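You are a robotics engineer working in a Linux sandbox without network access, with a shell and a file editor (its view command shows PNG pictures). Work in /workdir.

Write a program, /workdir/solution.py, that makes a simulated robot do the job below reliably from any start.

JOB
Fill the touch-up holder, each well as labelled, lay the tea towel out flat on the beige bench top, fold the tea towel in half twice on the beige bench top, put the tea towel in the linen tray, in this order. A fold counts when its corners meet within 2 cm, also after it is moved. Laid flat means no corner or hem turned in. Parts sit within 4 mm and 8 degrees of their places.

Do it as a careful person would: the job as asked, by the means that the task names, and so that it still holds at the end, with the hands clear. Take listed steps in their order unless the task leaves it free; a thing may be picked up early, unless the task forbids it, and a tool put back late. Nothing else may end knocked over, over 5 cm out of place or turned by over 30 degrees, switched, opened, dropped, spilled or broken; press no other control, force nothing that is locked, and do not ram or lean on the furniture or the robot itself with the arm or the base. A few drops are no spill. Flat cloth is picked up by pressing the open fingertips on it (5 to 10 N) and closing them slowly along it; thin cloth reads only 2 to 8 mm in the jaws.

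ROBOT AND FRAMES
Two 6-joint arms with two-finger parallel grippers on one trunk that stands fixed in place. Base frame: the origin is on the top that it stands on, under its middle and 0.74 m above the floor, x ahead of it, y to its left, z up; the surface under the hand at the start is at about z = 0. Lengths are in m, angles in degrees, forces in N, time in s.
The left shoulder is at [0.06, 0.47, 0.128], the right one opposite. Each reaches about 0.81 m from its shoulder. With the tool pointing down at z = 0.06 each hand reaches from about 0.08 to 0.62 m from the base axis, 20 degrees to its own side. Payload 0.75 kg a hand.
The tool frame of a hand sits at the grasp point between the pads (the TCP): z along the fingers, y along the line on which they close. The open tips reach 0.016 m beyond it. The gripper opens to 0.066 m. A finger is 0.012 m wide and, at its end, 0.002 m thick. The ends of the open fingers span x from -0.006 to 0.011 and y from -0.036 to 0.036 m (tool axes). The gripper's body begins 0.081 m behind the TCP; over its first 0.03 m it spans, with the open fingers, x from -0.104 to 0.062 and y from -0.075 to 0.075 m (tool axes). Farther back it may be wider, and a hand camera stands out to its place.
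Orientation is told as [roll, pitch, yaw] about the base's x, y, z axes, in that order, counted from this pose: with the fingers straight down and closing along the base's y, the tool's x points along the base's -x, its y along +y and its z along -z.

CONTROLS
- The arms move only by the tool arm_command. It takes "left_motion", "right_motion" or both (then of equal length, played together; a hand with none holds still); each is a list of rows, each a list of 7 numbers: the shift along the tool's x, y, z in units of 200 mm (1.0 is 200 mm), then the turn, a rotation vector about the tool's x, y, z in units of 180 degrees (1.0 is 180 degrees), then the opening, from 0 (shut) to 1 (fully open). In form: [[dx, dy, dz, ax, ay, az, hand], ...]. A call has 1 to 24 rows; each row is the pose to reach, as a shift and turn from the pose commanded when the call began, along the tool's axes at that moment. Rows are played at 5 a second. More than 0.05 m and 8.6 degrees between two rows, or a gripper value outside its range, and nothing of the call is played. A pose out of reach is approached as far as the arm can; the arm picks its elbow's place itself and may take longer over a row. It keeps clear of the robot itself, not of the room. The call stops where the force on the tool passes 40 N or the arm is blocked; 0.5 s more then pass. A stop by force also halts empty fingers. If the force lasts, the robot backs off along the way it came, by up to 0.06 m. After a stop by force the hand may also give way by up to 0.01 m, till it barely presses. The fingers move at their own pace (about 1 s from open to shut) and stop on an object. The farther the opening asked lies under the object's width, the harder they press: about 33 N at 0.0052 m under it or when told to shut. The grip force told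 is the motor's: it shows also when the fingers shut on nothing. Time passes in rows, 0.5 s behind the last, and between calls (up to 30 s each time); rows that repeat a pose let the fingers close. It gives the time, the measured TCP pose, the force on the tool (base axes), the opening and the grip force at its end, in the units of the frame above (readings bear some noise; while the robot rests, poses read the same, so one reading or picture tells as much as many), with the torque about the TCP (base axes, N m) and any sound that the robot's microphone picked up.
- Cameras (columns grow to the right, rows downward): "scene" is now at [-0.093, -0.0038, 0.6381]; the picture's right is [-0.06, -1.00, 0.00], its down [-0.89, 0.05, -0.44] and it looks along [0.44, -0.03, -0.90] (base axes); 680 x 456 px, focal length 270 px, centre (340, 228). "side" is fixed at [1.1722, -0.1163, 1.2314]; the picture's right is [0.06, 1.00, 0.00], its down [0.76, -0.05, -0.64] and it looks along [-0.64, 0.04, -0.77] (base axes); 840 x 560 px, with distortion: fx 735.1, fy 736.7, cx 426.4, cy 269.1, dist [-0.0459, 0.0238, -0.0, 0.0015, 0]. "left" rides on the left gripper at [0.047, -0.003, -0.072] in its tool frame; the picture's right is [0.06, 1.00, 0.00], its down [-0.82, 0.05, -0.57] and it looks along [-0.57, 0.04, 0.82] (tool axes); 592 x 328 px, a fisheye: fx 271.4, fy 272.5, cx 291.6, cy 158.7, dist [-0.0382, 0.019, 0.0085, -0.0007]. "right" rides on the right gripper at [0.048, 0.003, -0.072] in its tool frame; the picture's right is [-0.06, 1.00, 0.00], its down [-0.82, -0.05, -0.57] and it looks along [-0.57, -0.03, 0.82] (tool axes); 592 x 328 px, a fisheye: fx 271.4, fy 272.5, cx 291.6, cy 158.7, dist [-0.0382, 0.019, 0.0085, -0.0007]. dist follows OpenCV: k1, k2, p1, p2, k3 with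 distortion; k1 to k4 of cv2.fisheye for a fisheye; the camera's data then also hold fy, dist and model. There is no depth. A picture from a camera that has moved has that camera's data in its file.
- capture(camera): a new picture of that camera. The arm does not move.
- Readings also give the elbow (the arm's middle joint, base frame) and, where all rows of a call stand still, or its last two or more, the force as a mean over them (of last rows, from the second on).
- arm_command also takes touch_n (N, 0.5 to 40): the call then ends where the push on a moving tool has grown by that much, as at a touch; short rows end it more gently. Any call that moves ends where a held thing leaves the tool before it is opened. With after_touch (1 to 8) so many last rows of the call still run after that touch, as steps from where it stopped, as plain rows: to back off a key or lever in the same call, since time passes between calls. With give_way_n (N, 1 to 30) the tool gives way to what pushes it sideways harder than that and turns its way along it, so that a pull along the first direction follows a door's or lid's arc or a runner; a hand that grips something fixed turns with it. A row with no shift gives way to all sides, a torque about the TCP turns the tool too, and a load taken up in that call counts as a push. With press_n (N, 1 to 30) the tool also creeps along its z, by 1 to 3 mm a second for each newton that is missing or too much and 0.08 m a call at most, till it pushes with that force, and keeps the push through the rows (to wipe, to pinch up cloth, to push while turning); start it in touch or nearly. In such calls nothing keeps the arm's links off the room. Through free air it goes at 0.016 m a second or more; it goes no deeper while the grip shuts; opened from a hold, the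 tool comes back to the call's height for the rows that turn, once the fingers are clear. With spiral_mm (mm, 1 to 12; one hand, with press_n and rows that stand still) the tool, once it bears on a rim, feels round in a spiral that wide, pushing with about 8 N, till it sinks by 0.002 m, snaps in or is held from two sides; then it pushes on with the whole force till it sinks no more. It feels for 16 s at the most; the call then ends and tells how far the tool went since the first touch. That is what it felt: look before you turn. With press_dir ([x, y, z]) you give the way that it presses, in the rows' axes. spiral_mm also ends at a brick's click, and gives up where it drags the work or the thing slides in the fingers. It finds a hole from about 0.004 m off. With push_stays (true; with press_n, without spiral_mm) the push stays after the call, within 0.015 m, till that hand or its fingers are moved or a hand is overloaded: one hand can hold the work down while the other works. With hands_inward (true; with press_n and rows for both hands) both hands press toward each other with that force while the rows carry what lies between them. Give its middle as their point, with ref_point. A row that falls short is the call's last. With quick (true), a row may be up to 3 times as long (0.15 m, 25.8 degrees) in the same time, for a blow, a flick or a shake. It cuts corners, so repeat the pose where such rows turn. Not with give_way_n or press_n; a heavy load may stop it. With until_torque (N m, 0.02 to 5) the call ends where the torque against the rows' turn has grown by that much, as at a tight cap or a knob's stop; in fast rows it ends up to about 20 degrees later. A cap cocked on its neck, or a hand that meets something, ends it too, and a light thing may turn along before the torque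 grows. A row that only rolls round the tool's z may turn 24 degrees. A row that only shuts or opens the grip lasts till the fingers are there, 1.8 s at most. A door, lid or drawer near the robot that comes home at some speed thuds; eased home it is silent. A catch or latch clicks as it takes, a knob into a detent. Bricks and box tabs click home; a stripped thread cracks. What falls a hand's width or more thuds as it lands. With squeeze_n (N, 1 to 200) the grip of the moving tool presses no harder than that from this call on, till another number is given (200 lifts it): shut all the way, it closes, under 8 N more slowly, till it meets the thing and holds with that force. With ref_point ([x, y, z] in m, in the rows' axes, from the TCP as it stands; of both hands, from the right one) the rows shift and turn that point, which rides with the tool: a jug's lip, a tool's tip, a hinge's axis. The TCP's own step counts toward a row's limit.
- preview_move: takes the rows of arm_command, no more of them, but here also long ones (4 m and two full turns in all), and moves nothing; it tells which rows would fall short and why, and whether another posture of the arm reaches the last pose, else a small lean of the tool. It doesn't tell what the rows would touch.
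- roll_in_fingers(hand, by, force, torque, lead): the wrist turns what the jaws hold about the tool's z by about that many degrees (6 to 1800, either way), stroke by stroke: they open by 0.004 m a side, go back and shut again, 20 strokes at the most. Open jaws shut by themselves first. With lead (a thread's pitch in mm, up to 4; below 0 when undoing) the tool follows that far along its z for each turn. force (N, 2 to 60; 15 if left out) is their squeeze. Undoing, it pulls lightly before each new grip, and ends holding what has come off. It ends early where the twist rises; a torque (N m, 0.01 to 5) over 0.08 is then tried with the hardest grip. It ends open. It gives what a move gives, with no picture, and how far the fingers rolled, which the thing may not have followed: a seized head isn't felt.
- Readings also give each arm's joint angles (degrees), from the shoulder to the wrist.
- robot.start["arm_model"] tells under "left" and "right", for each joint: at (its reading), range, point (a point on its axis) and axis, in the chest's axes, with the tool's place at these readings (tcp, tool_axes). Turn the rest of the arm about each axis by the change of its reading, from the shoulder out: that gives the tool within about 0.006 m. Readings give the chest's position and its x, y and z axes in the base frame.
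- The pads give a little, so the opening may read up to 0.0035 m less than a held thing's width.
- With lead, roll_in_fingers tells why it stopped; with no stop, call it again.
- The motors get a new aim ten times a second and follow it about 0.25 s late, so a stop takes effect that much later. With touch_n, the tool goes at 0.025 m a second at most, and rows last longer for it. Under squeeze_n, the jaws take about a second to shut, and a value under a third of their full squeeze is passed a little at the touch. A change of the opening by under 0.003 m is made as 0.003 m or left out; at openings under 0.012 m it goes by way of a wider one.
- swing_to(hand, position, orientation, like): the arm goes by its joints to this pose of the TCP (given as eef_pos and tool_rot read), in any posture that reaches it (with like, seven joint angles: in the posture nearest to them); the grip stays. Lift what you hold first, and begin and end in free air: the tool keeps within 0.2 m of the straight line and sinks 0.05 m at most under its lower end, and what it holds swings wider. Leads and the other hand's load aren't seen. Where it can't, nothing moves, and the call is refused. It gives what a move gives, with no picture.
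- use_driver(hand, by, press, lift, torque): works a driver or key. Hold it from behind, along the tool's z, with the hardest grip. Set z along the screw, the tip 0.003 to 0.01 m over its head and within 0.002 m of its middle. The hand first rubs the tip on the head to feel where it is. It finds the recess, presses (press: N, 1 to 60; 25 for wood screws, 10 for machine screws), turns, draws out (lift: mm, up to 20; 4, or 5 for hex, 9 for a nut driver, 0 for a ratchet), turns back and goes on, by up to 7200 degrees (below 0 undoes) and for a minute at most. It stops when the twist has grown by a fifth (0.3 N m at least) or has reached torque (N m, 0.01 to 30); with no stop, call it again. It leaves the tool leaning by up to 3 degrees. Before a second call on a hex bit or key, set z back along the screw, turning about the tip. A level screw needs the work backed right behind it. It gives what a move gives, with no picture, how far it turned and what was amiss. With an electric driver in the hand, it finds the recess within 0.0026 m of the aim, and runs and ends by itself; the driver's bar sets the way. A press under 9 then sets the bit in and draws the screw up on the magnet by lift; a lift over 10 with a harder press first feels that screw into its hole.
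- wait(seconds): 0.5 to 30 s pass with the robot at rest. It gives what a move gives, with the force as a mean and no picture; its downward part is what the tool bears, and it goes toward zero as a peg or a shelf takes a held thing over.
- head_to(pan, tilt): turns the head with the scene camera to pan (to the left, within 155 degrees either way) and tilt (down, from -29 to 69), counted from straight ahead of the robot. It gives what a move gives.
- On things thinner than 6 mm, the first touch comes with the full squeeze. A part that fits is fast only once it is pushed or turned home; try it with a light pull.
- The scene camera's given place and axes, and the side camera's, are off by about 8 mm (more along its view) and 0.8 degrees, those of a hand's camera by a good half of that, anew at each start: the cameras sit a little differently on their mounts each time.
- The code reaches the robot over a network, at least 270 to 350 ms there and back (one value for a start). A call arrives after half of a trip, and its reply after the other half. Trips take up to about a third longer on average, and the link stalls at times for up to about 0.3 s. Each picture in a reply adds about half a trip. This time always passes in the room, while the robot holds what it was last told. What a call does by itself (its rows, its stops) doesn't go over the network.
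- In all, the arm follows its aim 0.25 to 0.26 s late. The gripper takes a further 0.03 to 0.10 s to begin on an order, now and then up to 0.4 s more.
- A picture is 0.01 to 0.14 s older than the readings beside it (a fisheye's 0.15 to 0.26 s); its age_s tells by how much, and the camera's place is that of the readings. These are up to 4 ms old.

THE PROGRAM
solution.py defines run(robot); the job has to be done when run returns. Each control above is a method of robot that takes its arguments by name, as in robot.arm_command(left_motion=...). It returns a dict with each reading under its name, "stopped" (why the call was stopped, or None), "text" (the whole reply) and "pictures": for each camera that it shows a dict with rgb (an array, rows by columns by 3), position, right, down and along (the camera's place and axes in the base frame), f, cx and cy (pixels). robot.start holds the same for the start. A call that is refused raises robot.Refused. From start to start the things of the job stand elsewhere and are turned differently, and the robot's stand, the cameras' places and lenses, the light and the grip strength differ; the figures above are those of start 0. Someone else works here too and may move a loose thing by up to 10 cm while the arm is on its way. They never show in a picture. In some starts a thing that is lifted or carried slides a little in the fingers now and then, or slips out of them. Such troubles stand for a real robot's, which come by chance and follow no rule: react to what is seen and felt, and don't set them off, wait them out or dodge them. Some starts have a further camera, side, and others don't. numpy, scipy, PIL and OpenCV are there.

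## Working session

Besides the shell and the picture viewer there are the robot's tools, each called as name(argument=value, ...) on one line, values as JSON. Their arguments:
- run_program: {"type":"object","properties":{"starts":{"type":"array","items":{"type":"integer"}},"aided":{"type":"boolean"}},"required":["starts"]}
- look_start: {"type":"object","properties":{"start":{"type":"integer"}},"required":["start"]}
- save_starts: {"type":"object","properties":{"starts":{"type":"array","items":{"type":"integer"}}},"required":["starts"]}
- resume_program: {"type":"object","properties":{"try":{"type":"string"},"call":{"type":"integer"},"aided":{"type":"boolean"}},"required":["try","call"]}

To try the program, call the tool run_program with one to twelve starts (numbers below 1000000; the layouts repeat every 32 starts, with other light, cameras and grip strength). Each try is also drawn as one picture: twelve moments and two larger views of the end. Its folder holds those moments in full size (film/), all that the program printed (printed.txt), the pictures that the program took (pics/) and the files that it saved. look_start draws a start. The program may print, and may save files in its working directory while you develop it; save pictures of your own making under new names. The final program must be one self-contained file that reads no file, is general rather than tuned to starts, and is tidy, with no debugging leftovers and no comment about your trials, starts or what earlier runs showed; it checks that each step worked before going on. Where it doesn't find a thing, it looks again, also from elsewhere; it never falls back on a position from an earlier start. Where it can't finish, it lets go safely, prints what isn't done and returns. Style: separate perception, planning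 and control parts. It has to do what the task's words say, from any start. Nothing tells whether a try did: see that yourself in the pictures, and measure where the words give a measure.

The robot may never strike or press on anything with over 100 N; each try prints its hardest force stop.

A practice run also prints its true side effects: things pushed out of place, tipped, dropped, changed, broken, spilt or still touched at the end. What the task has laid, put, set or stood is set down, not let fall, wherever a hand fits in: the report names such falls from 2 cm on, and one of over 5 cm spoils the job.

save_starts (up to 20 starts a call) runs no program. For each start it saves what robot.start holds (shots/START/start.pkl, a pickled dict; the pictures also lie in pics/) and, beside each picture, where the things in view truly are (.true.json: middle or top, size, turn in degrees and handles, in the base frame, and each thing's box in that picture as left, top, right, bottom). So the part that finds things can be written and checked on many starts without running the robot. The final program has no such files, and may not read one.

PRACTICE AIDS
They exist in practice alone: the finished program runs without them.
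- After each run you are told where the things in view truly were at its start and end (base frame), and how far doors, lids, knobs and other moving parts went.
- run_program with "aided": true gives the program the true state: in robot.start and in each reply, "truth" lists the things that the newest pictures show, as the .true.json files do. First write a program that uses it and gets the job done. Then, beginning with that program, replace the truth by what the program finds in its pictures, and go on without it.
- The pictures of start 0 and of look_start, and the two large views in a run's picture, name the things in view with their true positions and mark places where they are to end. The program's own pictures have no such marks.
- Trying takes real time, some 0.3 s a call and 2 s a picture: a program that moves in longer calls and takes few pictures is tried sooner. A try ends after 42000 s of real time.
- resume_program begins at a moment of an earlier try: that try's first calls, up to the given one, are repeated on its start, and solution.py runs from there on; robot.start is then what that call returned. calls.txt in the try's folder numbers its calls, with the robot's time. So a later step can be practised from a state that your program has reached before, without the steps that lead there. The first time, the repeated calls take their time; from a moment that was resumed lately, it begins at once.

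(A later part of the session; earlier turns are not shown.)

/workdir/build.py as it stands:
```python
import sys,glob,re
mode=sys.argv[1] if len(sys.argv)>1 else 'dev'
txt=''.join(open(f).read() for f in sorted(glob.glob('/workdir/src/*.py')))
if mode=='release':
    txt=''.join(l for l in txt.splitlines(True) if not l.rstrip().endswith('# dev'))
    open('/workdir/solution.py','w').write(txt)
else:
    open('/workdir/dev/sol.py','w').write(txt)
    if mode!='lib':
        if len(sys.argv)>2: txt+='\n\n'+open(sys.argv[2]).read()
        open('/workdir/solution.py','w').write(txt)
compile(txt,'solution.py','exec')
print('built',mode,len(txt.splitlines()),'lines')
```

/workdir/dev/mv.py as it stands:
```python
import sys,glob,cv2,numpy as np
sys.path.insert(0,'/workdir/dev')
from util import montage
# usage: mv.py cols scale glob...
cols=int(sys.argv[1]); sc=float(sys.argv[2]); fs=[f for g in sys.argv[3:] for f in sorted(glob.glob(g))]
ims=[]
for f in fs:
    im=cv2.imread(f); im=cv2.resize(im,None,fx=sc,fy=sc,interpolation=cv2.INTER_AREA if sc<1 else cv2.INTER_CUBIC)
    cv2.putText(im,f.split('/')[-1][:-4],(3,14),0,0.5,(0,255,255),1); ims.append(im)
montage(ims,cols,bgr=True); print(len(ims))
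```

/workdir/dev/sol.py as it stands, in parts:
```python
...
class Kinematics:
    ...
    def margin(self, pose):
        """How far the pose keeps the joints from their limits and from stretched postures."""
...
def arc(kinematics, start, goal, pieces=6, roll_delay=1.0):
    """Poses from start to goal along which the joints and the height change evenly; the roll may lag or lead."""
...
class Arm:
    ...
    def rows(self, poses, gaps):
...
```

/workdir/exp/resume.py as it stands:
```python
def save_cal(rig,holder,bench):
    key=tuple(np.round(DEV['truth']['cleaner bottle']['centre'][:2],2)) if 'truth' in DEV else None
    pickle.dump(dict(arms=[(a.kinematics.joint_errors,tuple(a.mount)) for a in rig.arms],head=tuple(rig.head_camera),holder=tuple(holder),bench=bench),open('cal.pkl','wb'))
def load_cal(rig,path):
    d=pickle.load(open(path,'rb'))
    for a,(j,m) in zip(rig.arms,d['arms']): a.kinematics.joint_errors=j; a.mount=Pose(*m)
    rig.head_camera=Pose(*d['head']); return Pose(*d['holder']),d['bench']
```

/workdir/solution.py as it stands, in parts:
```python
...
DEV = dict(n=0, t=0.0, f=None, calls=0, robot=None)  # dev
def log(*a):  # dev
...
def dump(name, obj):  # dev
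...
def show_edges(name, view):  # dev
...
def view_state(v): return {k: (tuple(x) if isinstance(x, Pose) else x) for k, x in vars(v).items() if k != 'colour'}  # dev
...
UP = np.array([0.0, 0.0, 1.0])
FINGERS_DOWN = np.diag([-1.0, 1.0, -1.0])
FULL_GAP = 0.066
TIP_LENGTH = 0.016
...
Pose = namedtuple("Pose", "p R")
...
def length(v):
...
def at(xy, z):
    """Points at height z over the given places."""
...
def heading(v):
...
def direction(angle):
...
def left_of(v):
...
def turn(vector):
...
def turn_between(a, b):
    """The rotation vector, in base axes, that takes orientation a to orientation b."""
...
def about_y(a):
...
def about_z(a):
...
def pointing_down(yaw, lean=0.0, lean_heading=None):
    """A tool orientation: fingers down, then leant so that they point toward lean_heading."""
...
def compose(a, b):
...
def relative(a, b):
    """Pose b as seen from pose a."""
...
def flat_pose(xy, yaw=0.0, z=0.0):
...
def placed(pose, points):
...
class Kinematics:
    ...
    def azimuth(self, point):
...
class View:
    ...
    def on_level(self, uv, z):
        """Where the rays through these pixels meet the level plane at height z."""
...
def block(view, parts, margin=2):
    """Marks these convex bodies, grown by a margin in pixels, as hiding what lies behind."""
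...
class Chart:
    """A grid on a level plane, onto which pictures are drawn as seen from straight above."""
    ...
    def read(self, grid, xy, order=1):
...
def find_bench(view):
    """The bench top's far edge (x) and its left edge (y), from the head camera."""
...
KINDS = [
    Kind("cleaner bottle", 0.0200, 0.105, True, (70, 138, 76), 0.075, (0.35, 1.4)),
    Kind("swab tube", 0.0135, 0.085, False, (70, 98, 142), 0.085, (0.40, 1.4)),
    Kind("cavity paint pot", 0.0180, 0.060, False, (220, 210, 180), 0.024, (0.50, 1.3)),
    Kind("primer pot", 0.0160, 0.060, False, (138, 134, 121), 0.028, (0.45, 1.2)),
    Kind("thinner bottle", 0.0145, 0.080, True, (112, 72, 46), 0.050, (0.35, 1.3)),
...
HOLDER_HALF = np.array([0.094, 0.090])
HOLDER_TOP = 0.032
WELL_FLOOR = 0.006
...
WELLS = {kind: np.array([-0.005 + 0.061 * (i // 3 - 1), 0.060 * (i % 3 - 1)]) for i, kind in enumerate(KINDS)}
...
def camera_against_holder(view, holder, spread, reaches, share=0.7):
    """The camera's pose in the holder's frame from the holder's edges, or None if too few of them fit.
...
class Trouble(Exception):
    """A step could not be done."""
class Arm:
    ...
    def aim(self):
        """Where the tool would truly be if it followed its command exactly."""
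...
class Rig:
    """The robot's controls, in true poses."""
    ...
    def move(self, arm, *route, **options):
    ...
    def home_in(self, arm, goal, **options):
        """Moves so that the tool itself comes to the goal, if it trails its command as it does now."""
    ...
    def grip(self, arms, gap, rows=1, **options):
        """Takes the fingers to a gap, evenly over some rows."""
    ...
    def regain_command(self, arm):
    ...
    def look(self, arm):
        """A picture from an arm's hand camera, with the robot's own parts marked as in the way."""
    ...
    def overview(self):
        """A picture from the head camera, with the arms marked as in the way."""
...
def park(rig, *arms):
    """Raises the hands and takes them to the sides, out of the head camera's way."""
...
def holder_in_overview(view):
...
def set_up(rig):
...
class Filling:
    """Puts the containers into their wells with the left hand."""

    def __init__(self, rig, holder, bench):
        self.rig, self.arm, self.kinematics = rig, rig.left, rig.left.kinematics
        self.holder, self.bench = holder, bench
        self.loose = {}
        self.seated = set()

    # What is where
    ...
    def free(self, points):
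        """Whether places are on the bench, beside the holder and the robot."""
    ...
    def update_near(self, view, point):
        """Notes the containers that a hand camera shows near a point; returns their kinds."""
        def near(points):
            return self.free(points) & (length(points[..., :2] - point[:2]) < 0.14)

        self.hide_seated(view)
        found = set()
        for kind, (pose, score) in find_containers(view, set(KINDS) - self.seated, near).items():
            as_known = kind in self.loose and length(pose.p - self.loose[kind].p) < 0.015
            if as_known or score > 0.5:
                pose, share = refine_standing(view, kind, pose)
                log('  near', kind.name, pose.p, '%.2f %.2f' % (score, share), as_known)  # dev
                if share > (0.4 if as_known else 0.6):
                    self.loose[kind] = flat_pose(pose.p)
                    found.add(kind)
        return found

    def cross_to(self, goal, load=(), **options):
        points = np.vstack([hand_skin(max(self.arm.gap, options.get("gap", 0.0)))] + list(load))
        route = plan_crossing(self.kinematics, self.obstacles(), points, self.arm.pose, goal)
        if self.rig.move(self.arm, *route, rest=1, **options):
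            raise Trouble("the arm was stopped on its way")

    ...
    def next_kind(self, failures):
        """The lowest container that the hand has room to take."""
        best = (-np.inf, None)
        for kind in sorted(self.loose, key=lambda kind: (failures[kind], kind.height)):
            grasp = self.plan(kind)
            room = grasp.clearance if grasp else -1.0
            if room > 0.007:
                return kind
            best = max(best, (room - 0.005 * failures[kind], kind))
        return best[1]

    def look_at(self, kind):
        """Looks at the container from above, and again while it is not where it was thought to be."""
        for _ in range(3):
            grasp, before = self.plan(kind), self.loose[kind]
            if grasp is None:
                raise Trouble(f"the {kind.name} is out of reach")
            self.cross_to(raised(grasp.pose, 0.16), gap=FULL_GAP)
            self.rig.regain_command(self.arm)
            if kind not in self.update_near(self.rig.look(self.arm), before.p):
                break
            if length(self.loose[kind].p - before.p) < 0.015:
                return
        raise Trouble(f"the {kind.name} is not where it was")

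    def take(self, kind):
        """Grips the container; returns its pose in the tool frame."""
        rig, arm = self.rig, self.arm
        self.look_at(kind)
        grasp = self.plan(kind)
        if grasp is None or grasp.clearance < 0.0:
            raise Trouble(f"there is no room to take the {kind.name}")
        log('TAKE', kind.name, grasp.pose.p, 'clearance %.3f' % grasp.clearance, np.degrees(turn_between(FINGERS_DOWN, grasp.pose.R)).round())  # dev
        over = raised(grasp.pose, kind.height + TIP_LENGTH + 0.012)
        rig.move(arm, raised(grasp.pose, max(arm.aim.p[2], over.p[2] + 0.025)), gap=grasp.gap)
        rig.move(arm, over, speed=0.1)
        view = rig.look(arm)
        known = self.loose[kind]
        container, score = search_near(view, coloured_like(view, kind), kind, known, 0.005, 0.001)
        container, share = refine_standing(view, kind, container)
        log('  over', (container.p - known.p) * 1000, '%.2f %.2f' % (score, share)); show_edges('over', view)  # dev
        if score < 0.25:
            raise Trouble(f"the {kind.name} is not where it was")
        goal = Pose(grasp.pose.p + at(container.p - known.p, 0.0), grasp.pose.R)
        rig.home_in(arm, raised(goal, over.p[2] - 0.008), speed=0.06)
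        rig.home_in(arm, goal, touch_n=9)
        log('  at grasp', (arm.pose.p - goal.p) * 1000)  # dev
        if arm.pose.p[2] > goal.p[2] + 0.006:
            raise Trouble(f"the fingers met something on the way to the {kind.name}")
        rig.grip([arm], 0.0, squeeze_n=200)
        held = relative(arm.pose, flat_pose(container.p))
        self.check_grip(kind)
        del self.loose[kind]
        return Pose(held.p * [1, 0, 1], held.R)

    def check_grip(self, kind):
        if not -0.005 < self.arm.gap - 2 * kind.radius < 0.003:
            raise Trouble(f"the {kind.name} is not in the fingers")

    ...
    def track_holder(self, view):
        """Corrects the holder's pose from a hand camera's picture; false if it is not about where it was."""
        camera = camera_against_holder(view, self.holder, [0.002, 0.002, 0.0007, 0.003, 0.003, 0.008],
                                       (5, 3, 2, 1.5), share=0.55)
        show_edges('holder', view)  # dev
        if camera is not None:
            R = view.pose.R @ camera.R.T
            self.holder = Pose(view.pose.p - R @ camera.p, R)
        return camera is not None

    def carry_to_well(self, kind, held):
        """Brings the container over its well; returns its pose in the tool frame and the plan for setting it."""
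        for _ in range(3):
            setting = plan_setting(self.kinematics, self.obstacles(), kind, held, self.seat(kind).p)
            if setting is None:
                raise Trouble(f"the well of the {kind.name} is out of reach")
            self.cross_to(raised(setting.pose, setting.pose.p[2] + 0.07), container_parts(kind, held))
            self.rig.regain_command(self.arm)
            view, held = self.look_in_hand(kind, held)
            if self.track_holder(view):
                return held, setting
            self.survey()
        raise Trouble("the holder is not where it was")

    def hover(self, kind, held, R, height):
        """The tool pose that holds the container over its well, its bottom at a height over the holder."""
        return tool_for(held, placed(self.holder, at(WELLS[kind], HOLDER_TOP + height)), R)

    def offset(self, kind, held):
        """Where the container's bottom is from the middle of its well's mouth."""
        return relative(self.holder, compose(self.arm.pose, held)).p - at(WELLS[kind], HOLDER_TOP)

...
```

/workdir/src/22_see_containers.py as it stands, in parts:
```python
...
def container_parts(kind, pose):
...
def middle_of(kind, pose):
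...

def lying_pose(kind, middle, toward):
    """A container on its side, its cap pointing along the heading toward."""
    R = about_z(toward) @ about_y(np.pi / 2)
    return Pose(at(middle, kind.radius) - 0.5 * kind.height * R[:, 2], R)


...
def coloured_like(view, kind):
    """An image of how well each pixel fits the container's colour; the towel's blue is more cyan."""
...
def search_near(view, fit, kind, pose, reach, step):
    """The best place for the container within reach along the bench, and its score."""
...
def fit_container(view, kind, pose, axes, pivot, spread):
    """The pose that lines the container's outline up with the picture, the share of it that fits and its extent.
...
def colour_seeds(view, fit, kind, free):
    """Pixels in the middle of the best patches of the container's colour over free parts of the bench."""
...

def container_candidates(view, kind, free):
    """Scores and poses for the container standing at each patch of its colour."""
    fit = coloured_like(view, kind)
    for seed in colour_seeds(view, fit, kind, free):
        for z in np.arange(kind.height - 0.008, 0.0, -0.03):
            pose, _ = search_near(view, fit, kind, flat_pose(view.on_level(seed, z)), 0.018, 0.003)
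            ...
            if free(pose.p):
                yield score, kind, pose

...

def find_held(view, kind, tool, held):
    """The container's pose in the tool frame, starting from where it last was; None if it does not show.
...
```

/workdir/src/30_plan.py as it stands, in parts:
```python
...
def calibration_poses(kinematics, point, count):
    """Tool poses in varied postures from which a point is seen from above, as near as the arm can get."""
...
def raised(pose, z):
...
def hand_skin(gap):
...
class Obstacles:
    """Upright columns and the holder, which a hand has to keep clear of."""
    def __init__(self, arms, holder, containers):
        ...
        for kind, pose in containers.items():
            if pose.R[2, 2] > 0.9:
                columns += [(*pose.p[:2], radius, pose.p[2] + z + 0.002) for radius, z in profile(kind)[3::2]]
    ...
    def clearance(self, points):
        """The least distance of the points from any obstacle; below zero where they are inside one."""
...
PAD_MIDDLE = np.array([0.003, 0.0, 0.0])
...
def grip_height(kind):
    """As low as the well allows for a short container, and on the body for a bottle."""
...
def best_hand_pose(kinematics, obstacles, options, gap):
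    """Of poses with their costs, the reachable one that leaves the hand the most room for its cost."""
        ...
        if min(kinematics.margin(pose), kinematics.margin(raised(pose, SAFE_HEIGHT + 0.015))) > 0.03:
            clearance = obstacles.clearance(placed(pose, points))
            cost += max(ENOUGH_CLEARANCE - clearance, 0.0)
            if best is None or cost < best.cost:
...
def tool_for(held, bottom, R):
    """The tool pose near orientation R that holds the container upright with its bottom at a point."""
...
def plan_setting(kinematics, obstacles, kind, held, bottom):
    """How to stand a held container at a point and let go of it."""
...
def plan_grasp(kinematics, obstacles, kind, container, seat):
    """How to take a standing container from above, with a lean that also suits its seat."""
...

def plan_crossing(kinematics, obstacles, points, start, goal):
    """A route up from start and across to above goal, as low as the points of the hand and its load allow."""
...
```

```bash
cd /workdir; python3 - <<'EOF'
p='src/22_see_containers.py'; s=open(p).read()
old=s[s.index('def container_candidates'):s.index('def find_held')]
new='''def container_candidates(view, kind, free, level, fallen):
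    """Scores and poses for the container at each patch of its colour: standing, and lying if it may have fallen."""
    fit = coloured_like(view, kind)
    for seed in colour_seeds(view, fit, kind, free):
        guesses = [(flat_pose(view.on_level(seed, level + z), z=level), 0.018)
                   for z in np.arange(kind.height - 0.008, 0.0, -0.03)]
        if fallen:
            guesses += [(lying_pose(kind, view.on_level(seed, level + kind.radius), toward), 0.5 * kind.height)
                        for toward in np.radians(np.arange(0, 360, 12))]
        rough = [search_near(view, fit, kind, guess, reach, 0.003) for guess, reach in guesses]
        for pose, _ in sorted(rough, key=lambda found: -found[1])[:4]:
            pose, score = search_near(view, fit, kind, pose, 0.004, 0.001)
            if free(middle_of(kind, pose)):
                yield score, kind, pose


def best_candidates(candidates):
    """The pose and the score of each kind; no two are given the same place."""
    found = {}
    for score, kind, pose in sorted(candidates, key=lambda candidate: -candidate[0]):
        taken = any(length((middle_of(kind, pose) - middle_of(other, there))[:2]) < 0.8 * (kind.radius + other.radius)
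                    for other, (there, _) in found.items())
        if score > 0.3 and kind not in found and not taken:
            found[kind] = (pose, score)
    return found


def refine_resting(view, kind, pose):
    """A finer fit of a container that stands or lies at about this pose."""
    spin = 1e-6 if stands(pose) else 0.1
    fit = fit_container(view, kind, pose, np.eye(3), middle_of(kind, pose), [0.003, 0.003, 0.001, 0.003, 0.003, spin])
    R = about_z(turn_between(pose.R, fit.pose.R)[2]) @ pose.R
    return fit._replace(pose=Pose(at(fit.pose.p, pose.p[2]), R))


'''
s=s.replace(old,new)
s=s.replace('''def lying_pose(kind, middle, toward):
    """A container on its side, its cap pointing along the heading toward."""
    R = about_z(toward) @ about_y(np.pi / 2)
    return Pose(at(middle, kind.radius) - 0.5 * kind.height * R[:, 2], R)
''','''def stands(pose):
    return pose.R[2, 2] > 0.9


def lying_pose(kind, middle, toward):
    """A container on its side, its cap pointing along the heading toward."""
    R = about_z(toward) @ about_y(np.pi / 2)
    return Pose(middle - 0.5 * kind.height * R[:, 2], R)
''')
open(p,'w').write(s)

p='src/30_plan.py'; s=open(p).read()
s=s.replace("            if pose.R[2, 2] > 0.9:","            if stands(pose):")
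s=s.replace('''            clearance = obstacles.clearance(placed(pose, points))
''','''            clearance = min(obstacles.clearance(placed(pose, points)), 4 * placed(pose, points)[:, 2].min())
''')
old=s[s.index('def plan_crossing'):]
new='''def free_spot(kinematics, obstacles):
    """A place on the bench, handy for the arm, with room round it."""
    spots = Chart((0.22, 0.14), (0.34, 0.46), 0.02).places.reshape(-1, 2)
    room = [min(obstacles.clearance(at([spot], 0.01)), 0.09) for spot in spots]
    return at(spots[np.argmax(room - 0.1 * np.abs(length(spots - kinematics.shoulder[:2]) - 0.3))], 0.0)


def plan_righting(kinematics, obstacles, kind, container):
    """How to take a lying container: leaning, so that it can be stood up, or else from straight above."""
    point = placed(container, min(grip_height(kind), kind.height - 0.016) * UP)
    toward_bottom, spot = heading(-container.R[:, 2]), free_spot(kinematics, obstacles)
    gap = min(FULL_GAP, 2 * kind.radius + 0.016)
    options = []
    for lean, flip in itertools.product(np.radians([0, 30, 40, 50]), (0.0, np.pi)):
        R = pointing_down(toward_bottom + flip, lean, toward_bottom)
        pose = Pose(point - R @ PAD_MIDDLE, R)
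        lowest = placed(pose, hand_skin(gap))[:, 2].min() - (point[2] - kind.radius)
        pose = raised(pose, pose.p[2] + max(0.004 - lowest, 0.0))
        setting = plan_setting(kinematics, obstacles, kind, relative(pose, container), spot)
        if lean == 0:
            options.append((pose, 0.015))
        elif setting is not None and setting.clearance > 0.008 and pose.p[2] < point[2] + 0.01:
            options.append((pose, setting.cost))
    return best_hand_pose(kinematics, obstacles, options, gap)


def plan_setting_aside(kinematics, obstacles, kind, held):
    """How to leave a held container on the bench: standing, or else lying with its cap toward the arm."""
    spot = free_spot(kinematics, obstacles)
    if abs(held.R[2, 2]) > 0.3:
        return plan_setting(kinematics, obstacles, kind, held, spot)
    lying = lying_pose(kind, at(spot, kind.radius), kinematics.azimuth(spot) + np.pi)
    tool = compose(lying, relative(held, flat_pose((0.0, 0.0))))
    rolls = (turn(lying.R[:, 2] * angle) for angle in np.radians(np.arange(0, 360, 5)))
    tool = min((Pose(lying.p + R @ (tool.p - lying.p), R @ tool.R) for R in rolls), key=lambda pose: pose.R[2, 2])
    return best_hand_pose(kinematics, obstacles, [(tool, 0.0)], 2 * kind.radius + 0.012)


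'''+old
s=s.replace(old,new)
open(p,'w').write(s)
EOF
cat > src/51_fill.py <<'EOF'


# ======================================================================================
# The job: filling the holder
# ======================================================================================

class Stock:
    """What is known of where the holder and the containers are."""

    def __init__(self, arms, holder, bench):
        self.arms, self.holder, self.bench = arms, holder, bench
        self.loose, self.seated, self.astray = {}, set(), set()

    def missing(self):
        return [kind for kind in KINDS if kind not in self.seated and kind not in self.loose]

    def seat(self, kind):
        return compose(self.holder, flat_pose(WELLS[kind], z=WELL_FLOOR))

    def obstacles(self, without=None):
        containers = {**self.loose, **{kind: self.seat(kind) for kind in self.seated}}
        containers.pop(without, None)
        return Obstacles(self.arms, self.holder, containers)

    def on_holder(self, points):
        return (np.abs((points[..., :2] - self.holder.p[:2]) @ self.holder.R[:2, :2]) < HOLDER_HALF).all(axis=-1)

    def on_bench(self, points):
        xy = points[..., :2]
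        off_robot = (length(xy) > 0.06) & (length(xy - self.arms[0].shoulder[:2]) > 0.10)
        return ~self.on_holder(xy) & off_robot & ((xy < self.bench) & (xy > [-0.09, -0.26])).all(axis=-1)

    def hide_seated(self, view):
        block(view, [part for kind in self.seated for part in container_parts(kind, self.seat(kind))])

    def find(self, view, centre=np.zeros(2), reach=1.0):
        """The containers that a view shows within reach of a place; those gone astray may lie anywhere."""
        def within(area):
            return lambda points: area(points) & (length(points[..., :2] - centre[:2]) < reach)

        self.hide_seated(view)
        candidates = []
        for kind in set(KINDS) - self.seated:
            candidates += container_candidates(view, kind, within(self.on_bench), 0.0, kind in self.astray)
            if kind in self.astray:
                candidates += container_candidates(view, kind, within(self.on_holder), HOLDER_TOP, True)
        return best_candidates(candidates)

    def survey(self, view):
        """Starts afresh from a picture of the head camera."""
        seen = holder_in_overview(view)
        if length(seen.p - self.holder.p) > 0.003 or length(turn_between(seen.R, self.holder.R)) > 0.02:
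            self.holder = seen
        found = self.find(view)
        for kind, (pose, score) in found.items(): log('survey', kind.name, pose.p, '%.2f' % score, 'stands' if stands(pose) else np.degrees(heading(pose.R[:, 2])))  # dev
        self.loose = {kind: pose for kind, (pose, score) in found.items() if score > 0.35}

    def update_near(self, view, point):
        """Notes the containers that a hand camera shows near a point; returns their kinds."""
        noted = set()
        for kind, (pose, score) in self.find(view, point, 0.14).items():
            as_known = kind in self.loose and length(pose.p - self.loose[kind].p) < 0.015
            if as_known or score > 0.5:
                fit = refine_resting(view, kind, pose)
                log('  near', kind.name, fit.pose.p, '%.2f %.2f' % (score, fit.share), as_known, 'stands' if stands(pose) else np.degrees(heading(fit.pose.R[:, 2])))  # dev
                if fit.share > (0.4 if as_known else 0.55):
                    self.loose[kind] = fit.pose
                    noted.add(kind)
        return noted

    def track_holder(self, view):
        """Corrects the holder's pose from a hand camera's picture; false if it is not about where it was."""
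        self.hide_seated(view)
        camera = camera_against_holder(view, self.holder, [0.002, 0.002, 0.0007, 0.003, 0.003, 0.008],
                                       (5, 3, 2, 1.5), share=0.55)
        show_edges('holder', view)  # dev
        if camera is not None:
            R = view.pose.R @ camera.R.T
            self.holder = Pose(view.pose.p - R @ camera.p, R)
        return camera is not None


class Filling:
    """Puts the containers into their wells with the left hand."""

    SEARCH_SPOTS = np.array([(0.25, 0.45), (0.45, 0.52), (0.25, 0.28), (0.06, 0.26), (0.10, 0.10), (0.30, 0.08)])
    TRIES = 6

    def __init__(self, rig, holder, bench):
        self.rig, self.arm, self.kinematics = rig, rig.left, rig.left.kinematics
        self.stock = Stock([arm.kinematics for arm in rig.arms], holder, bench)
        self.kind = self.held = None

    def run(self):
        failures = dict.fromkeys(KINDS, 0)
        self.look_round()
        while any(failures[kind] < self.TRIES for kind in self.stock.loose):
            kind = self.next_kind(failures)
            try:
                self.handle(kind)
            except Trouble as trouble:
                log('TROUBLE', trouble, DEV.get('truth', {}).get(kind.name))  # dev
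                failures[kind] += 1
                self.stock.astray.add(kind)
                self.empty_hand()
                self.look_round()
        park(self.rig, self.arm)
        left_out = [kind.name for kind in KINDS if kind not in self.stock.seated]
        if left_out:
            raise Trouble("not in the holder: " + ", ".join(left_out))

    def handle(self, kind):
        """Takes a container to its well or, if it lies, to where it can stand."""
        self.look_at(kind)
        standing = stands(self.stock.loose[kind])
        self.take(kind)
        if standing:
            setting = self.carry_to_well()
            self.insert(setting.pose.R)
            self.let_go(setting.gap)
            self.check_seated(kind)
        else:
            self.set_aside()
            raise Trouble(f"the {kind.name} has to be taken anew")

    # Finding and choosing

    def look_round(self):
        """Surveys the bench with the head camera, and with the hand's camera while containers are missing."""
        park(self.rig, self.arm)
        view = self.rig.overview()
        dump('survey', dict(view=view_state(view), holder=tuple(self.stock.holder), bench=self.stock.bench, truth=DEV.get('truth')))  # dev
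        self.stock.survey(view)
        self.stock.astray.update(self.stock.missing())
        for spot in at(self.SEARCH_SPOTS, 0.0):
            if self.stock.missing():
                for pose in calibration_poses(self.kinematics, spot, 1):
                    self.cross_to(pose, gap=FULL_GAP)
                    self.stock.update_near(self.rig.look(self.arm), spot)

    def plan(self, kind):
        obstacles, container = self.stock.obstacles(without=kind), self.stock.loose[kind]
        if stands(container):
            return plan_grasp(self.kinematics, obstacles, kind, container, self.stock.seat(kind))
        return plan_righting(self.kinematics, obstacles, kind, container)

    def next_kind(self, failures):
        """The lowest container that the hand has room to take."""
        rooms = {}
        for kind in sorted(self.stock.loose, key=lambda kind: (failures[kind] // 2, kind.height)):
            if failures[kind] < self.TRIES:
                grasp = self.plan(kind)
                room = grasp.clearance if grasp else -1.0
                if room > 0.007:
                    return kind
                rooms[kind] = room - 0.005 * failures[kind]
        return max(rooms, key=rooms.get)

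    # Taking and leaving a container

    def cross_to(self, goal, **options):
        load = container_parts(self.kind, self.held) if self.kind else []
        points = np.vstack([hand_skin(round(max(self.arm.gap, options.get("gap", 0.0)), 3))] + load)
        route = plan_crossing(self.kinematics, self.stock.obstacles(), points, self.arm.pose, goal)
        if self.rig.move(self.arm, *route, rest=1, **options):
            raise Trouble("the arm was stopped on its way")
        self.rig.regain_command(self.arm)

    def look_at(self, kind):
        """Looks at the container from above, and again while it is not where it was thought to be."""
        for _ in range(3):
            grasp, before = self.plan(kind), self.stock.loose[kind]
            if grasp is None:
                raise Trouble(f"the {kind.name} is out of reach")
            self.cross_to(raised(grasp.pose, 0.16), gap=FULL_GAP)
            if kind not in self.stock.update_near(self.rig.look(self.arm), before.p):
                break
            if length(self.stock.loose[kind].p - before.p) < 0.015:
                return
        raise Trouble(f"the {kind.name} is not where it was")

    def take(self, kind):
        rig, arm, known = self.rig, self.arm, self.stock.loose[kind]
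        grasp = self.plan(kind)
        if grasp is None or grasp.clearance < 0.0:
            raise Trouble(f"there is no room to take the {kind.name}")
        log('TAKE', kind.name, grasp.pose.p, 'clearance %.3f' % grasp.clearance, np.degrees(turn_between(FINGERS_DOWN, grasp.pose.R)).round())  # dev
        top = np.vstack(container_parts(kind, known))[:, 2].max()
        over = raised(grasp.pose, top + TIP_LENGTH + 0.014)
        if length(turn_between(arm.aim.R, over.R)) > 0.5:
            self.cross_to(raised(over, 0.16))
        rig.move(arm, raised(over, max(arm.aim.p[2], over.p[2] + 0.025)), gap=grasp.gap)
        rig.move(arm, over, speed=0.1)
        view = rig.look(arm)
        container, score = search_near(view, coloured_like(view, kind), kind, known, 0.005, 0.001)
        container, share, _ = refine_resting(view, kind, container)
        log('  over', (container.p - known.p) * 1000, '%.2f %.2f' % (score, share)); show_edges('over', view)  # dev
        if score < 0.25:
            raise Trouble(f"the {kind.name} is not where it was")
        goal = compose(container, relative(known, grasp.pose))
        rig.home_in(arm, raised(goal, over.p[2] - 0.008), speed=0.06)
        rig.home_in(arm, goal, touch_n=9)
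        log('  at grasp', (arm.pose.p - goal.p) * 1000)  # dev
        if arm.pose.p[2] > goal.p[2] + 0.008:
            raise Trouble(f"the fingers met something on the way to the {kind.name}")
        rig.grip([arm], 0.0, squeeze_n=200)
        held = relative(arm.pose, container)
        self.check_grip(kind)
        self.kind, self.held = kind, Pose(held.p * [1, 0, 1], held.R)
        del self.stock.loose[kind]
        rig.shift(arm, 0.045 * UP, speed=0.12, rest=1)
        self.look_in_hand()

    def check_grip(self, kind):
        if not -0.005 < self.arm.gap - 2 * kind.radius < 0.003:
            self.kind = None
            raise Trouble(f"the {kind.name} is not in the fingers")

    def look_in_hand(self):
        """Notes how the container now sits in the fingers; returns the picture."""
        view = self.rig.look(self.arm)
        self.check_grip(self.kind)
        self.held = find_held(view, self.kind, self.arm.pose, self.held) or self.held
        block(view, container_parts(self.kind, compose(self.arm.pose, self.held)))
        return view

    def let_go(self, gap):
        self.rig.grip([self.arm], gap)
        self.kind = None
        self.rig.shift(self.arm, 0.085 * UP, speed=0.1, rest=1)

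    def set_aside(self):
        """Leaves the held container on a free part of the bench."""
        setting = plan_setting_aside(self.kinematics, self.stock.obstacles(), self.kind, self.held)
        if setting is None:
            raise Trouble(f"there is no place for the {self.kind.name}")
        goal = setting.pose
        self.cross_to(raised(goal, goal.p[2] + 0.07))
        self.rig.move(self.arm, raised(goal, goal.p[2] + 0.03), speed=0.1)
        self.rig.home_in(self.arm, raised(goal, goal.p[2] - 0.015), touch_n=4)
        self.let_go(setting.gap)

    def empty_hand(self):
        if self.kind is not None and self.arm.gap > 0.01:
            self.set_aside()
        elif self.arm.told_gap == 0:
            self.let_go(min(self.arm.gap + 0.012, FULL_GAP))
        self.kind = None

    # Setting a container into its well

    def carry_to_well(self):
        """Brings the container over its well; returns the plan for setting it."""
        stock, kind = self.stock, self.kind
        for _ in range(3):
            setting = plan_setting(self.kinematics, stock.obstacles(), kind, self.held, stock.seat(kind).p)
            if setting is None:
                raise Trouble(f"the well of the {kind.name} is out of reach")
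            self.cross_to(raised(setting.pose, setting.pose.p[2] + 0.07))
            if stock.track_holder(self.look_in_hand()):
                return setting
            park(self.rig, self.arm)
            stock.survey(self.rig.overview())
            stock.loose.pop(kind, None)
        raise Trouble("the holder is not where it was")

    def hover(self, R, height, shift=0.0):
        """The tool pose that holds the container over its well, its bottom at a height over the holder."""
        return tool_for(self.held, placed(self.stock.holder, at(WELLS[self.kind], HOLDER_TOP + height)) + shift, R)

    def offset(self):
        """Where the container's bottom is from the middle of its well's mouth."""
        return compose(self.arm.pose, self.held).p - placed(self.stock.holder, at(WELLS[self.kind], HOLDER_TOP))

    def line_up(self, R):
        """Brings the bottom to just over the well, always by the same approach so that the joints trail alike."""
        aside = 0.006 * at(left_of(direction(self.kinematics.azimuth(self.arm.pose.p))), 0.0)
        shift, height = np.zeros(3), 0.012
        for attempt in range(5):
            self.rig.move(self.arm, self.hover(R, 0.05, shift + aside), self.hover(R, 0.025, shift),
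                          self.hover(R, height, shift), speed=0.08, rest=1)
            if attempt == 0 and not self.stock.track_holder(self.look_in_hand()):
                raise Trouble("the holder is not where it was")
            offset = self.offset()
            log('  line', (offset * 1000).round(1))  # dev
            if length(offset[:2]) < 0.0004 + 0.0002 * attempt:
                break
            shift, height = shift - (offset - height * UP), 0.006

    def insert(self, R):
        rig, arm = self.rig, self.arm
        depth = HOLDER_TOP - WELL_FLOOR
        for _ in range(3):
            self.line_up(R)
            rig.shift(arm, -(self.offset()[2] + depth + 0.006) * UP, touch_n=7)
            log('  down', (self.offset() * 1000).round(1), arm.force)  # dev
            if self.offset()[2] > 0.005 - depth and length(self.offset()[:2]) < 0.003:
                rig.grip([arm], 0.0, rows=2, press_n=6, spiral_mm=3, press_dir=(-UP @ arm.command.R).tolist())
                log('  spiral', (self.offset() * 1000).round(1), arm.force)  # dev
            self.check_grip(self.kind)
            if self.offset()[2] < 0.009 - depth:
                return
            rig.shift(arm, 0.06 * UP, speed=0.08)
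            rig.regain_command(arm)
        raise Trouble(f"the {self.kind.name} does not go into its well")

    def check_seated(self, kind):
        """Looks whether the container fits the floor of its well better than the holder's top."""
        view, seat = self.rig.look(self.arm), self.stock.seat(kind)
        fit = coloured_like(view, kind)
        inside, on_top = (search_near(view, fit, kind, raised(seat, z), 0.004, 0.001)[1] for z in (seat.p[2], HOLDER_TOP))
        log('  seated %.2f %.2f' % (inside, on_top))  # dev
        if inside < max(0.25, 0.8 * on_top):
            raise Trouble(f"the {kind.name} is not in its well")
        self.stock.seated.add(kind)
EOF
cat > exp/e5.py <<'EOF'
exec(open('/workdir/exp/resume.py').read())
def run(robot):
    rig=Rig(robot)
    holder,view=set_up(rig); bench=find_bench(view); save_cal(rig,holder,bench); log('SETUP DONE',bench)
    f=Filling(rig,holder,bench)
    try: f.run()
    except Trouble as t: log('GAVE UP',t); print(t)
    save_cal(rig,f.stock.holder,bench)
    rig.overview(); log('FILL DONE')
    for k in KINDS: 
        t=DEV['truth'][k.name]; log(k.name,((np.array(t['centre'])-DEV['truth']['touch-up holder']['centre']-at(WELLS[k],k.height/2-0.01))*1000).round(),t['tilt'])
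EOF
python3 build.py dev exp/e5.py; python3 -m pyflakes solution.py 2>/dev/null | head
```

```text
built dev 1648 lines
```

run_program(starts=[0,3], aided=true)

```text
start 0: the program ran to its end; ended at 428 s after 239 calls; force stops 0; side effects: none; picture: runs/016_start0/film.png
truly, at the start (base frame, m): cleaner bottle middle [0.035, 0.133, 0.053], turned -175.0 degrees; swab tube middle [0.122, 0.154, 0.043], turned -133.0 degrees; cavity paint pot middle [0.221, 0.215, 0.03], turned 92.0 degrees; primer pot middle [0.304, 0.379, 0.03], turned -76.0 degrees; thinner bottle middle [0.389, 0.181, 0.04], turned 47.0 degrees; polish jar middle [0.181, 0.385, 0.028], turned 116.0 degrees; grease pot middle [0.268, 0.461, 0.028], turned -78.0 degrees; brush tube middle [0.024, 0.278, 0.043], turned 170.0 degrees; sanding paste pot middle [0.326, 0.313, 0.028], turned -26.0 degrees; tea towel middle [0.434, -0.061, 0.021], its own corners [[0.446, -0.108, 0.002], [0.314, -0.132, 0.01], [0.495, 0.01, 0.03], [0.559, -0.116, 0.001]], 22% lying open; beige bench top top [0.26, -0.02, 0.0], turned 90.0 degrees; tray top [0.41, -0.415, 0.004], turned 90.0 degrees; touch-up holder middle [0.475, 0.32, 0.016], turned 90.0 degrees; linen tray middle [0.41, -0.415, 0.015], turned 90.0 degrees
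truly, at the end (base frame, m): cleaner bottle middle [0.403, 0.261, 0.059], turned -161.0 degrees; swab tube middle [0.402, 0.322, 0.049], turned -78.0 degrees; cavity paint pot middle [0.402, 0.383, 0.036], turned 136.0 degrees; primer pot middle [0.464, 0.262, 0.036], turned -83.0 degrees; thinner bottle middle [0.463, 0.321, 0.046], turned 38.0 degrees; polish jar middle [0.465, 0.382, 0.034], turned 139.0 degrees; grease pot middle [0.525, 0.261, 0.034], turned -100.0 degrees; brush tube middle [0.526, 0.321, 0.049], turned -106.0 degrees; sanding paste pot middle [0.526, 0.382, 0.034], turned -5.0 degrees; tea towel middle [0.434, -0.061, 0.021], its own corners [[0.446, -0.108, 0.002], [0.314, -0.132, 0.01], [0.495, 0.01, 0.03], [0.559, -0.116, 0.001]], 22% lying open; beige bench top top [0.26, -0.02, 0.0], turned 90.0 degrees; tray top [0.41, -0.415, 0.004], turned 90.0 degrees; linen tray middle [0.41, -0.415, 0.015], turned 90.0 degrees; touch-up holder middle [0.469, 0.322, 0.016], turned 90.0 degrees; steel parts dish middle [0.12, 0.81, 0.191], turned 90.0 degrees

start 3: the program ran to its end; ended at 313 s after 175 calls; force stops 0; side effects: none; picture: runs/016_start3/film.png
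truly, at the start (base frame, m): cleaner bottle middle [0.02, 0.119, 0.053], turned 103.0 degrees; swab tube middle [0.246, 0.178, 0.043], turned -152.0 degrees; cavity paint pot middle [0.138, 0.194, 0.03], turned 89.0 degrees; primer pot middle [0.128, 0.013, 0.03], turned 33.0 degrees; thinner bottle middle [0.149, 0.367, 0.04], turned -27.0 degrees; polish jar middle [0.267, 0.046, 0.028], turned 110.0 degrees; grease pot middle [0.061, 0.225, 0.028], turned 131.0 degrees; brush tube middle [0.097, 0.32, 0.043], turned -17.0 degrees; sanding paste pot middle [0.368, 0.143, 0.028], turned -160.0 degrees; tea towel middle [0.422, -0.061, 0.026], its own corners [[0.414, -0.081, 0.001], [0.311, -0.14, 0.027], [0.391, 0.006, 0.001], [0.54, -0.034, 0.001]], 20% lying open; beige bench top top [0.21, -0.07, 0.0], turned 90.0 degrees; tray top [0.36, -0.465, 0.004], turned 90.0 degrees; touch-up holder middle [0.425, 0.27, 0.016], turned 90.0 degrees
truly, at the end (base frame, m): cleaner bottle middle [0.02, 0.119, 0.053], turned 103.0 degrees; swab tube middle [0.246, 0.178, 0.043], turned -152.0 degrees; cavity paint pot middle [0.342, 0.324, 0.036], turned 139.0 degrees; primer pot middle [0.408, 0.209, 0.036], turned 38.0 degrees; thinner bottle middle [0.149, 0.367, 0.04], turned -27.0 degrees; polish jar middle [0.402, 0.329, 0.034], turned 149.0 degrees; grease pot middle [0.469, 0.213, 0.034], turned -173.0 degrees; brush tube middle [0.097, 0.32, 0.043], turned -17.0 degrees; sanding paste pot middle [0.462, 0.332, 0.034], turned -121.0 degrees; tea towel middle [0.422, -0.061, 0.026], its own corners [[0.414, -0.081, 0.001], [0.311, -0.14, 0.027], [0.391, 0.006, 0.001], [0.54, -0.034, 0.001]], 20% lying open; beige bench top top [0.21, -0.07, 0.0], turned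 90.0 degrees; tray top [0.36, -0.465, 0.004], turned 90.0 degrees; linen tray middle [0.36, -0.465, 0.015], turned 90.0 degrees; touch-up holder middle [0.411, 0.269, 0.016], turned 93.0 degrees
the holder was not found
```

```bash
cd /workdir; for s in 0 3; do echo == $s; sed -n '/SETUP DONE/,$p' runs/016_start$s/log.txt | grep -E "TAKE|line|down|spiral|seated|TROUBLE|GAVE|holder search|holder fit" | cut -c1-110 | awk -v s=$s '{ if (s==0 && /holder fit/) next; print}' | tail -85; done
```

```text
== 0
[42 70] holder search [0.474 0.318 0.   ] 0.0 0.53003734
[44 75] TAKE polish jar [0.1814 0.3825 0.047 ] clearance 0.019 [  0.   0. -36.]
[56 92]   line [-2.   1.3 11.6]
[57 95]   line [2.2 1.  5.7]
[58 97]   line [-1.3  0.1  5.2]
[59 100]   line [ 1.3 -1.5  6.9]
[60 102]   line [-0.6  1.1  6.4]
[61 105]    stopped: stopped in row 1 (left hand): the force on the tool changed by as much as was asked; the 
[61 105]   down [  0.3   0.8 -25.1] [-1.9  0.5  2.1]
[64 108]   seated 0.88 0.63
[67 112] TAKE grease pot [0.2693 0.4609 0.047 ] clearance 0.029 [ 0.  0. -2.]
[79 130]   line [-1.1  1.9  9.7]
[80 133]   line [-0.8  0.8  5.1]
[81 135]   line [ 1.7 -1.4  7.9]
[82 138]   line [-0.9  1.3  0.9]
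[83 140]   line [ 0.3 -1.4  8.3]
[84 142]    stopped: stopped in row 1 (left hand): the force on the tool changed by as much as was asked; the 
[84 142]   down [-1.8 -0.2 -6.4] [-3.7  2.1 -1.6]
[85 161]   spiral [ -2.3  -1.3 -27. ] [-10.1   7.1   9.2]
[88 165]   seated 0.93 0.45
[91 169] TAKE sanding paste pot [0.3274 0.3104 0.047 ] clearance 0.027 [  0.   0. -31.]
[103 186]   line [-0.5  1.2 10.8]
[104 189]   line [0.1 0.5 5.1]
[105 192]    stopped: stopped in row 1 (left hand): the force on the tool changed by as much as was asked; the
[105 192]   down [  0.9   0.3 -25.6] [ 0.3 -0.6  5.1]
[108 195]   seated 0.81 0.62
[111 200] TAKE cavity paint pot [0.2218 0.2125 0.047 ] clearance 0.038 [  0.   0. -58.]
[123 218]   line [-0.5  1.3 11.7]
[124 221]   line [0.6 0.1 6.4]
[125 223]    stopped: stopped in row 1 (left hand): the force on the tool changed by as much as was asked; the
[125 223]   down [-2.5  1.1 -3.6] [-0.1  1.2 -2.9]
[126 243]   spiral [ -7.5   2.7 -24.1] [-4.  -2.3  3.2]
[129 246]   seated 0.72 0.61
[132 249] TAKE primer pot [0.3095 0.3759 0.047 ] clearance 0.054 [  0.   0. -21.]
[144 267]   line [0.2 2.3 9.2]
[145 270]   line [-0.6 -0.9  8. ]
[146 273]   line [-0.3 -0.   5. ]
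[147 276]    stopped: stopped in row 1 (left hand): the force on the tool changed by as much as was asked; the
[147 276]   down [  0.3  -0.2 -25.8] [-0.6 -0.9  0.6]
[150 279]   seated 0.66 0.54
[153 283] TAKE thinner bottle [0.3899 0.179  0.047 ] clearance 0.029 [  0.   0. -41.]
[165 301]   line [-0.5  0.8 12.8]
[166 304]   line [1.2 0.8 4.1]
[167 306]   line [-1.   0.4  6.8]
[168 309]   line [-0.1  0.   4.7]
[169 311]    stopped: stopped in row 1 (left hand): the force on the tool changed by as much as was asked; the
[169 311]   down [ -0.7  -0.2 -25.1] [-0.1  0.5  2.4]
[172 314]   seated 0.70 0.26
[175 320] TAKE brush tube [0.0217 0.2744 0.065 ] clearance 0.047 [  -0.   -0. -101.]
[187 339]   line [-1.6  0.8 10.8]
[188 342]   line [0.9 1.3 6.5]
[189 345]   line [ 0.8 -1.7  3.4]
[190 347]   line [-0.9 -0.2  3.2]
[191 350]    stopped: stopped in row 1 (left hand): the force on the tool changed by as much as was asked; the
[191 350]   down [  0.3  -0.9 -25.4] [1.3 0.  1.9]
[194 353]   seated 0.59 0.35
[197 358] TAKE swab tube [0.121  0.1516 0.065 ] clearance 0.016 [  0.   0. -79.]
[209 376]   line [-0.3  0.9 13.7]
[210 379]   line [-0.   0.3  4.1]
[211 382]    stopped: stopped in row 1 (left hand): the force on the tool changed by as much as was asked; the
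[211 382]   down [ -1.6   1.4 -25.2] [-1.4  0.8 -0.4]
[214 385]   seated 0.61 0.37
[217 390] TAKE cleaner bottle [0.0348 0.1303 0.063 ] clearance 0.015 [  0.   0. -64.]
[229 409]   line [-0.3  1.6 12. ]
[230 413]   line [-0.2  0.8  4.9]
[231 415]   line [-0.2 -1.1  6.8]
[232 417]   line [0.7 0.6 5.5]
[233 420]    stopped: stopped in row 1 (left hand): the force on the tool changed by as much as was asked; the
[233 420]   down [ -0.7  -0.2 -25. ] [ 0.  -0.1  0.2]
[236 423]   seated 0.64 0.28
== 3
[44 71] holder search [0.432 0.264 0.   ] 0.0 0.52692944
[44 71]   holder fit [ 1.  -1.7  1.6] [-0.21  0.01  0.77] fits 383 of 444 hold 161.9
[46 77] TAKE polish jar [0.2715 0.0391 0.047 ] clearance 0.057 [  0.   0. -64.]
[56 91]   holder fit [-1.3  0.   1.2] [-0.03  0.07  0.03] fits 171 of 188 hold 76.1
[58 94]   holder fit [-0.8 -0.4 -0.2] [ 0.02  0.09 -0.03] fits 172 of 193 hold 68.3
[58 94]   line [-1.3  0.9 14.2]
[59 97]   line [ 2.2 -0.6  3.6]
[60 99]   line [-1.2  0.6  5.3]
[61 101]   line [0.3 0.3 6.7]
[62 104]    stopped: stopped in row 1 (left hand): the force on the tool changed by as much as was asked; the 
[62 104]   down [ -2.    1.1 -19.7] [-0.7  1.  -1.6]
[63 117]   spiral [ -9.7   0.4 -19.8] [ 3.2 -2.3  9. ]
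[66 120]   seated 0.39 0.27
[69 125] TAKE grease pot [0.0652 0.2198 0.047 ] clearance 0.022 [  0.   0. -89.]
[79 140]   holder fit [ 0.3 -0.8 -0.4] [-0.02 -0.01 -0.28] fits 35 of 169 hold 14.7
[81 143] holder search [0.42  0.264 0.   ] 0.0 0.5006125
[81 143]   holder fit [ 1.4 -0.4  0.9] [-0.19  0.11 -1.84] fits 358 of 444 hold 145.9
[83 149]   holder fit [-1.8 -0.5  0.8] [ 0.08 -0.06 -0.09] fits 154 of 162 hold 56.7
[85 151]   holder fit [-0.8  0.1 -0.3] [-0.01 -0.05  0.  ] fits 139 of 150 hold 49.4
[85 151]   line [-0.2  2.3 10.1]
[86 154]   line [-0.4 -1.3  5.8]
[87 157]   line [0.8 0.5 6.9]
[88 159]   line [-0.  -0.3  4.9]
[89 162]    stopped: stopped in row 1 (left hand): the force on the tool changed by as much as was asked; the 
[89 162]   down [ -0.3   0.  -26.3] [ 0.4  1.  -0.4]
[92 165]   seated 0.92 0.51
[95 168] TAKE sanding paste pot [0.3752 0.1353 0.047 ] clearance 0.013 [  0.   0. -47.]
[98 172] TROUBLE the sanding paste pot is not where it was {'name': 'sanding paste pot', 'centre': [0.275, 0.1
[100 176] holder search [0.42  0.264 0.   ] 0.0 0.49974763
[100 176]   holder fit [ 1.7 -0.4  0.5] [-0.1   0.19 -1.91] fits 340 of 444 hold 134.7
[102 182] TAKE sanding paste pot [0.2804 0.105  0.047 ] clearance 0.024 [  0.   0. -59.]
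[112 196]   holder fit [ 0.7 -0.4  0.6] [-0.1   0.05  0.09] fits 157 of 178 hold 77.2
[114 199]   holder fit [-0.5  0.  -0.6] [-0.04  0.04 -0.05] fits 145 of 164 hold 66.5
[114 199]   line [-0.3  0.8 10.6]
[115 202]   line [0.5 1.2 7.4]
[116 204]   line [-0.1  0.1  5.4]
[117 207]    stopped: stopped in row 1 (left hand): the force on the tool changed by as much as was asked; the
[117 207]   down [ -2.4   0.7 -24.6] [-0.9  0.2 -2.9]
[120 210]   seated 0.82 0.54
[123 215] TAKE cavity paint pot [0.1436 0.1884 0.047 ] clearance 0.026 [  0.   0. -73.]
[133 229]   holder fit [1.9 0.7 0.7] [-0.02 -0.04 -0.17] fits 83 of 86 hold 30.8
[135 232]   holder fit [-1.2 -0.2  0. ] [ 0.07  0.07 -0.25] fits 87 of 115 hold 28.4
[135 232]   line [-1.   0.8 11.9]
[136 235]   line [ 0.3 -0.2  6.4]
[137 236]    stopped: stopped in row 1 (left hand): the force on the tool changed by as much as was asked; the
[137 236]   down [-2.6  1.4 -4.4] [-1.1 -0.6 -3.7]
[138 257]   spiral [ -2.5   0.5 -23.4] [-2.7  2.6  6.1]
[141 260]   seated 0.74 0.61
[144 265] TAKE primer pot [0.1338 0.0088 0.047 ] clearance 0.019 [  0.   0. -41.]
[154 279]   holder fit [ 2.2 -0.5  0.3] [ 0.06 -0.04 -0.1 ] fits 157 of 176 hold 64.1
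[156 282]   holder fit [-0.5 -0.   0. ] [ 0.05 -0.06 -0.02] fits 142 of 157 hold 57.7
[156 282]   line [-1.8  1.5  4.7]
[157 285]   line [ 2.2 -1.1 12.5]
[158 288]   line [0.  0.7 5.8]
[159 290]    stopped: stopped in row 1 (left hand): the force on the tool changed by as much as was asked; the
[159 290]   down [ -0.1  -0.1 -23.9] [ 0.9 -1.6 -1.6]
[162 293]   seated 0.71 0.54
[165 298] TAKE thinner bottle [0.1587 0.3627 0.047 ] clearance 0.014 [ 0.  0. -8.]
[171 308] TROUBLE the fingers met something on the way to the thinner bottle {'name': 'thinner bottle', 'centr
[174 311] holder search [0.414 0.258 0.   ] 6.000000000000001 0.41123754
[174 311]   holder fit [-1.7 -6.1  0.9] [-0.11  0.05  3.14] fits 264 of 444 hold 102.3
[174 311] GAVE UP the holder was not found
```

```bash
cd /workdir; sed -n '/^\[16[2-9]/,$p' runs/016_start3/log.txt | cut -c1-330 | head -24; grep -n "^17[01] \|^169 \|^168 " runs/016_start3/calls.txt | cut -c1-400; python3 dev/mv.py 2 0.6 'runs/016_start3/v016*_over.jpg' 'runs/016_start3/v0098_over.jpg'
```

```text
[162 293]   seated 0.71 0.54
[165 298]   near thinner bottle [0.1557 0.3631 0.    ] 0.71 0.82 True stands
[165 298]   near brush tube [0.1027 0.318  0.    ] 0.69 0.78 True stands
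[165 298] TAKE thinner bottle [0.1587 0.3627 0.047 ] clearance 0.014 [ 0.  0. -8.]
[169 305]   over [1.022  1.8164 0.    ] 0.62 0.88
[170 307]    SHORT left hand out of reach, approached as far as the arm can row 1 (row 1: the arm would meet the robot's body; short by 0.006 m and 0.0 degrees)
[171 308]    SHORT left hand out of reach, approached as far as the arm can row 1 (row 1: the arm would meet the robot's body; short by 0.03 m and 0.0 degrees)
[171 308]   at grasp [-0.785  -1.0013 59.3284]
[171 308] TROUBLE the fingers met something on the way to the thinner bottle {'name': 'thinner bottle', 'centre': [0.149, 0.367, 0.04], 'size': [0.029, 0.029, 0.08], 'yaw': -27.0, 'tilt': 0, 'foot_top_z': [0.0, 0.08]}
[174 311] holder search [0.414 0.258 0.   ] 6.000000000000001 0.41123754
[174 311]   holder fit [-1.7 -6.1  0.9] [-0.11  0.05  3.14] fits 264 of 444 hold 102.3
[174 311] GAVE UP the holder was not found
[175 311] FILL DONE
[175 311] cleaner bottle [-325.  -90.   -5.] 0
[175 311] swab tube [-99. -91.  -6.] 0
[175 311] cavity paint pot [-3. -5.  0.] 0
[175 311] primer pot [ 2. -0.  0.] 0
[175 311] thinner bottle [-257.   98.   -6.] 0
[175 311] polish jar [-4.  0.  1.] 0
[175 311] grease pot [2. 4. 1.] 0
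[175 311] brush tube [-370.   51.   -6.] 0
[175 311] sanding paste pot [-5.  3.  0.] 0
168:168 305.1 s arm_command
169:169 305.4 s capture
170:170 306.7 s arm_command
171:171 307.7 s arm_command
2
```

```bash
cd /workdir; cat > exp/e7.py <<'EOF'
def run(robot):
    rig=Rig(robot); a=rig.left; K=a.kinematics
    rig.regain_command(a); park(rig,*rig.arms)
    out=[]; rng=np.random.default_rng(0)
    while len(out)<330:
        if rng.random()<0.7: c=K.shoulder[:2]+rng.uniform(0.125,0.2)*direction(np.radians(rng.uniform(-110,10)))
        else: c=rng.uniform(0.09,0.17)*direction(np.radians(rng.uniform(-10,100)))
        pose=Pose(at(c,rng.choice([0.047,0.065])),pointing_down(K.azimuth(c)+rng.uniform(-2.8,2.8),np.radians(rng.choice([0,0,10,-10,20,-20]))))
        if min(K.margin(pose),K.margin(raised(pose,0.185)))<0.03: continue
        ob=Obstacles([K],flat_pose((5,5)),{}); cl=ob.clearance(placed(pose,hand_skin(0.045)))
        if cl<0 or cl>0.05: continue
        poses=arc(K,a.command,raised(pose,0.18),4)+[raised(pose,z) for z in (0.15,0.12,0.09)]+[pose]
        r=robot.preview_move(left_motion=a.rows(poses,[0.045]*len(poses)))
        out.append((tuple(pose),cl,r['text']))
    pickle.dump(out,open('prev.pkl','wb'))
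EOF
python3 build.py dev exp/e7.py
```

```text
built dev 1652 lines
```

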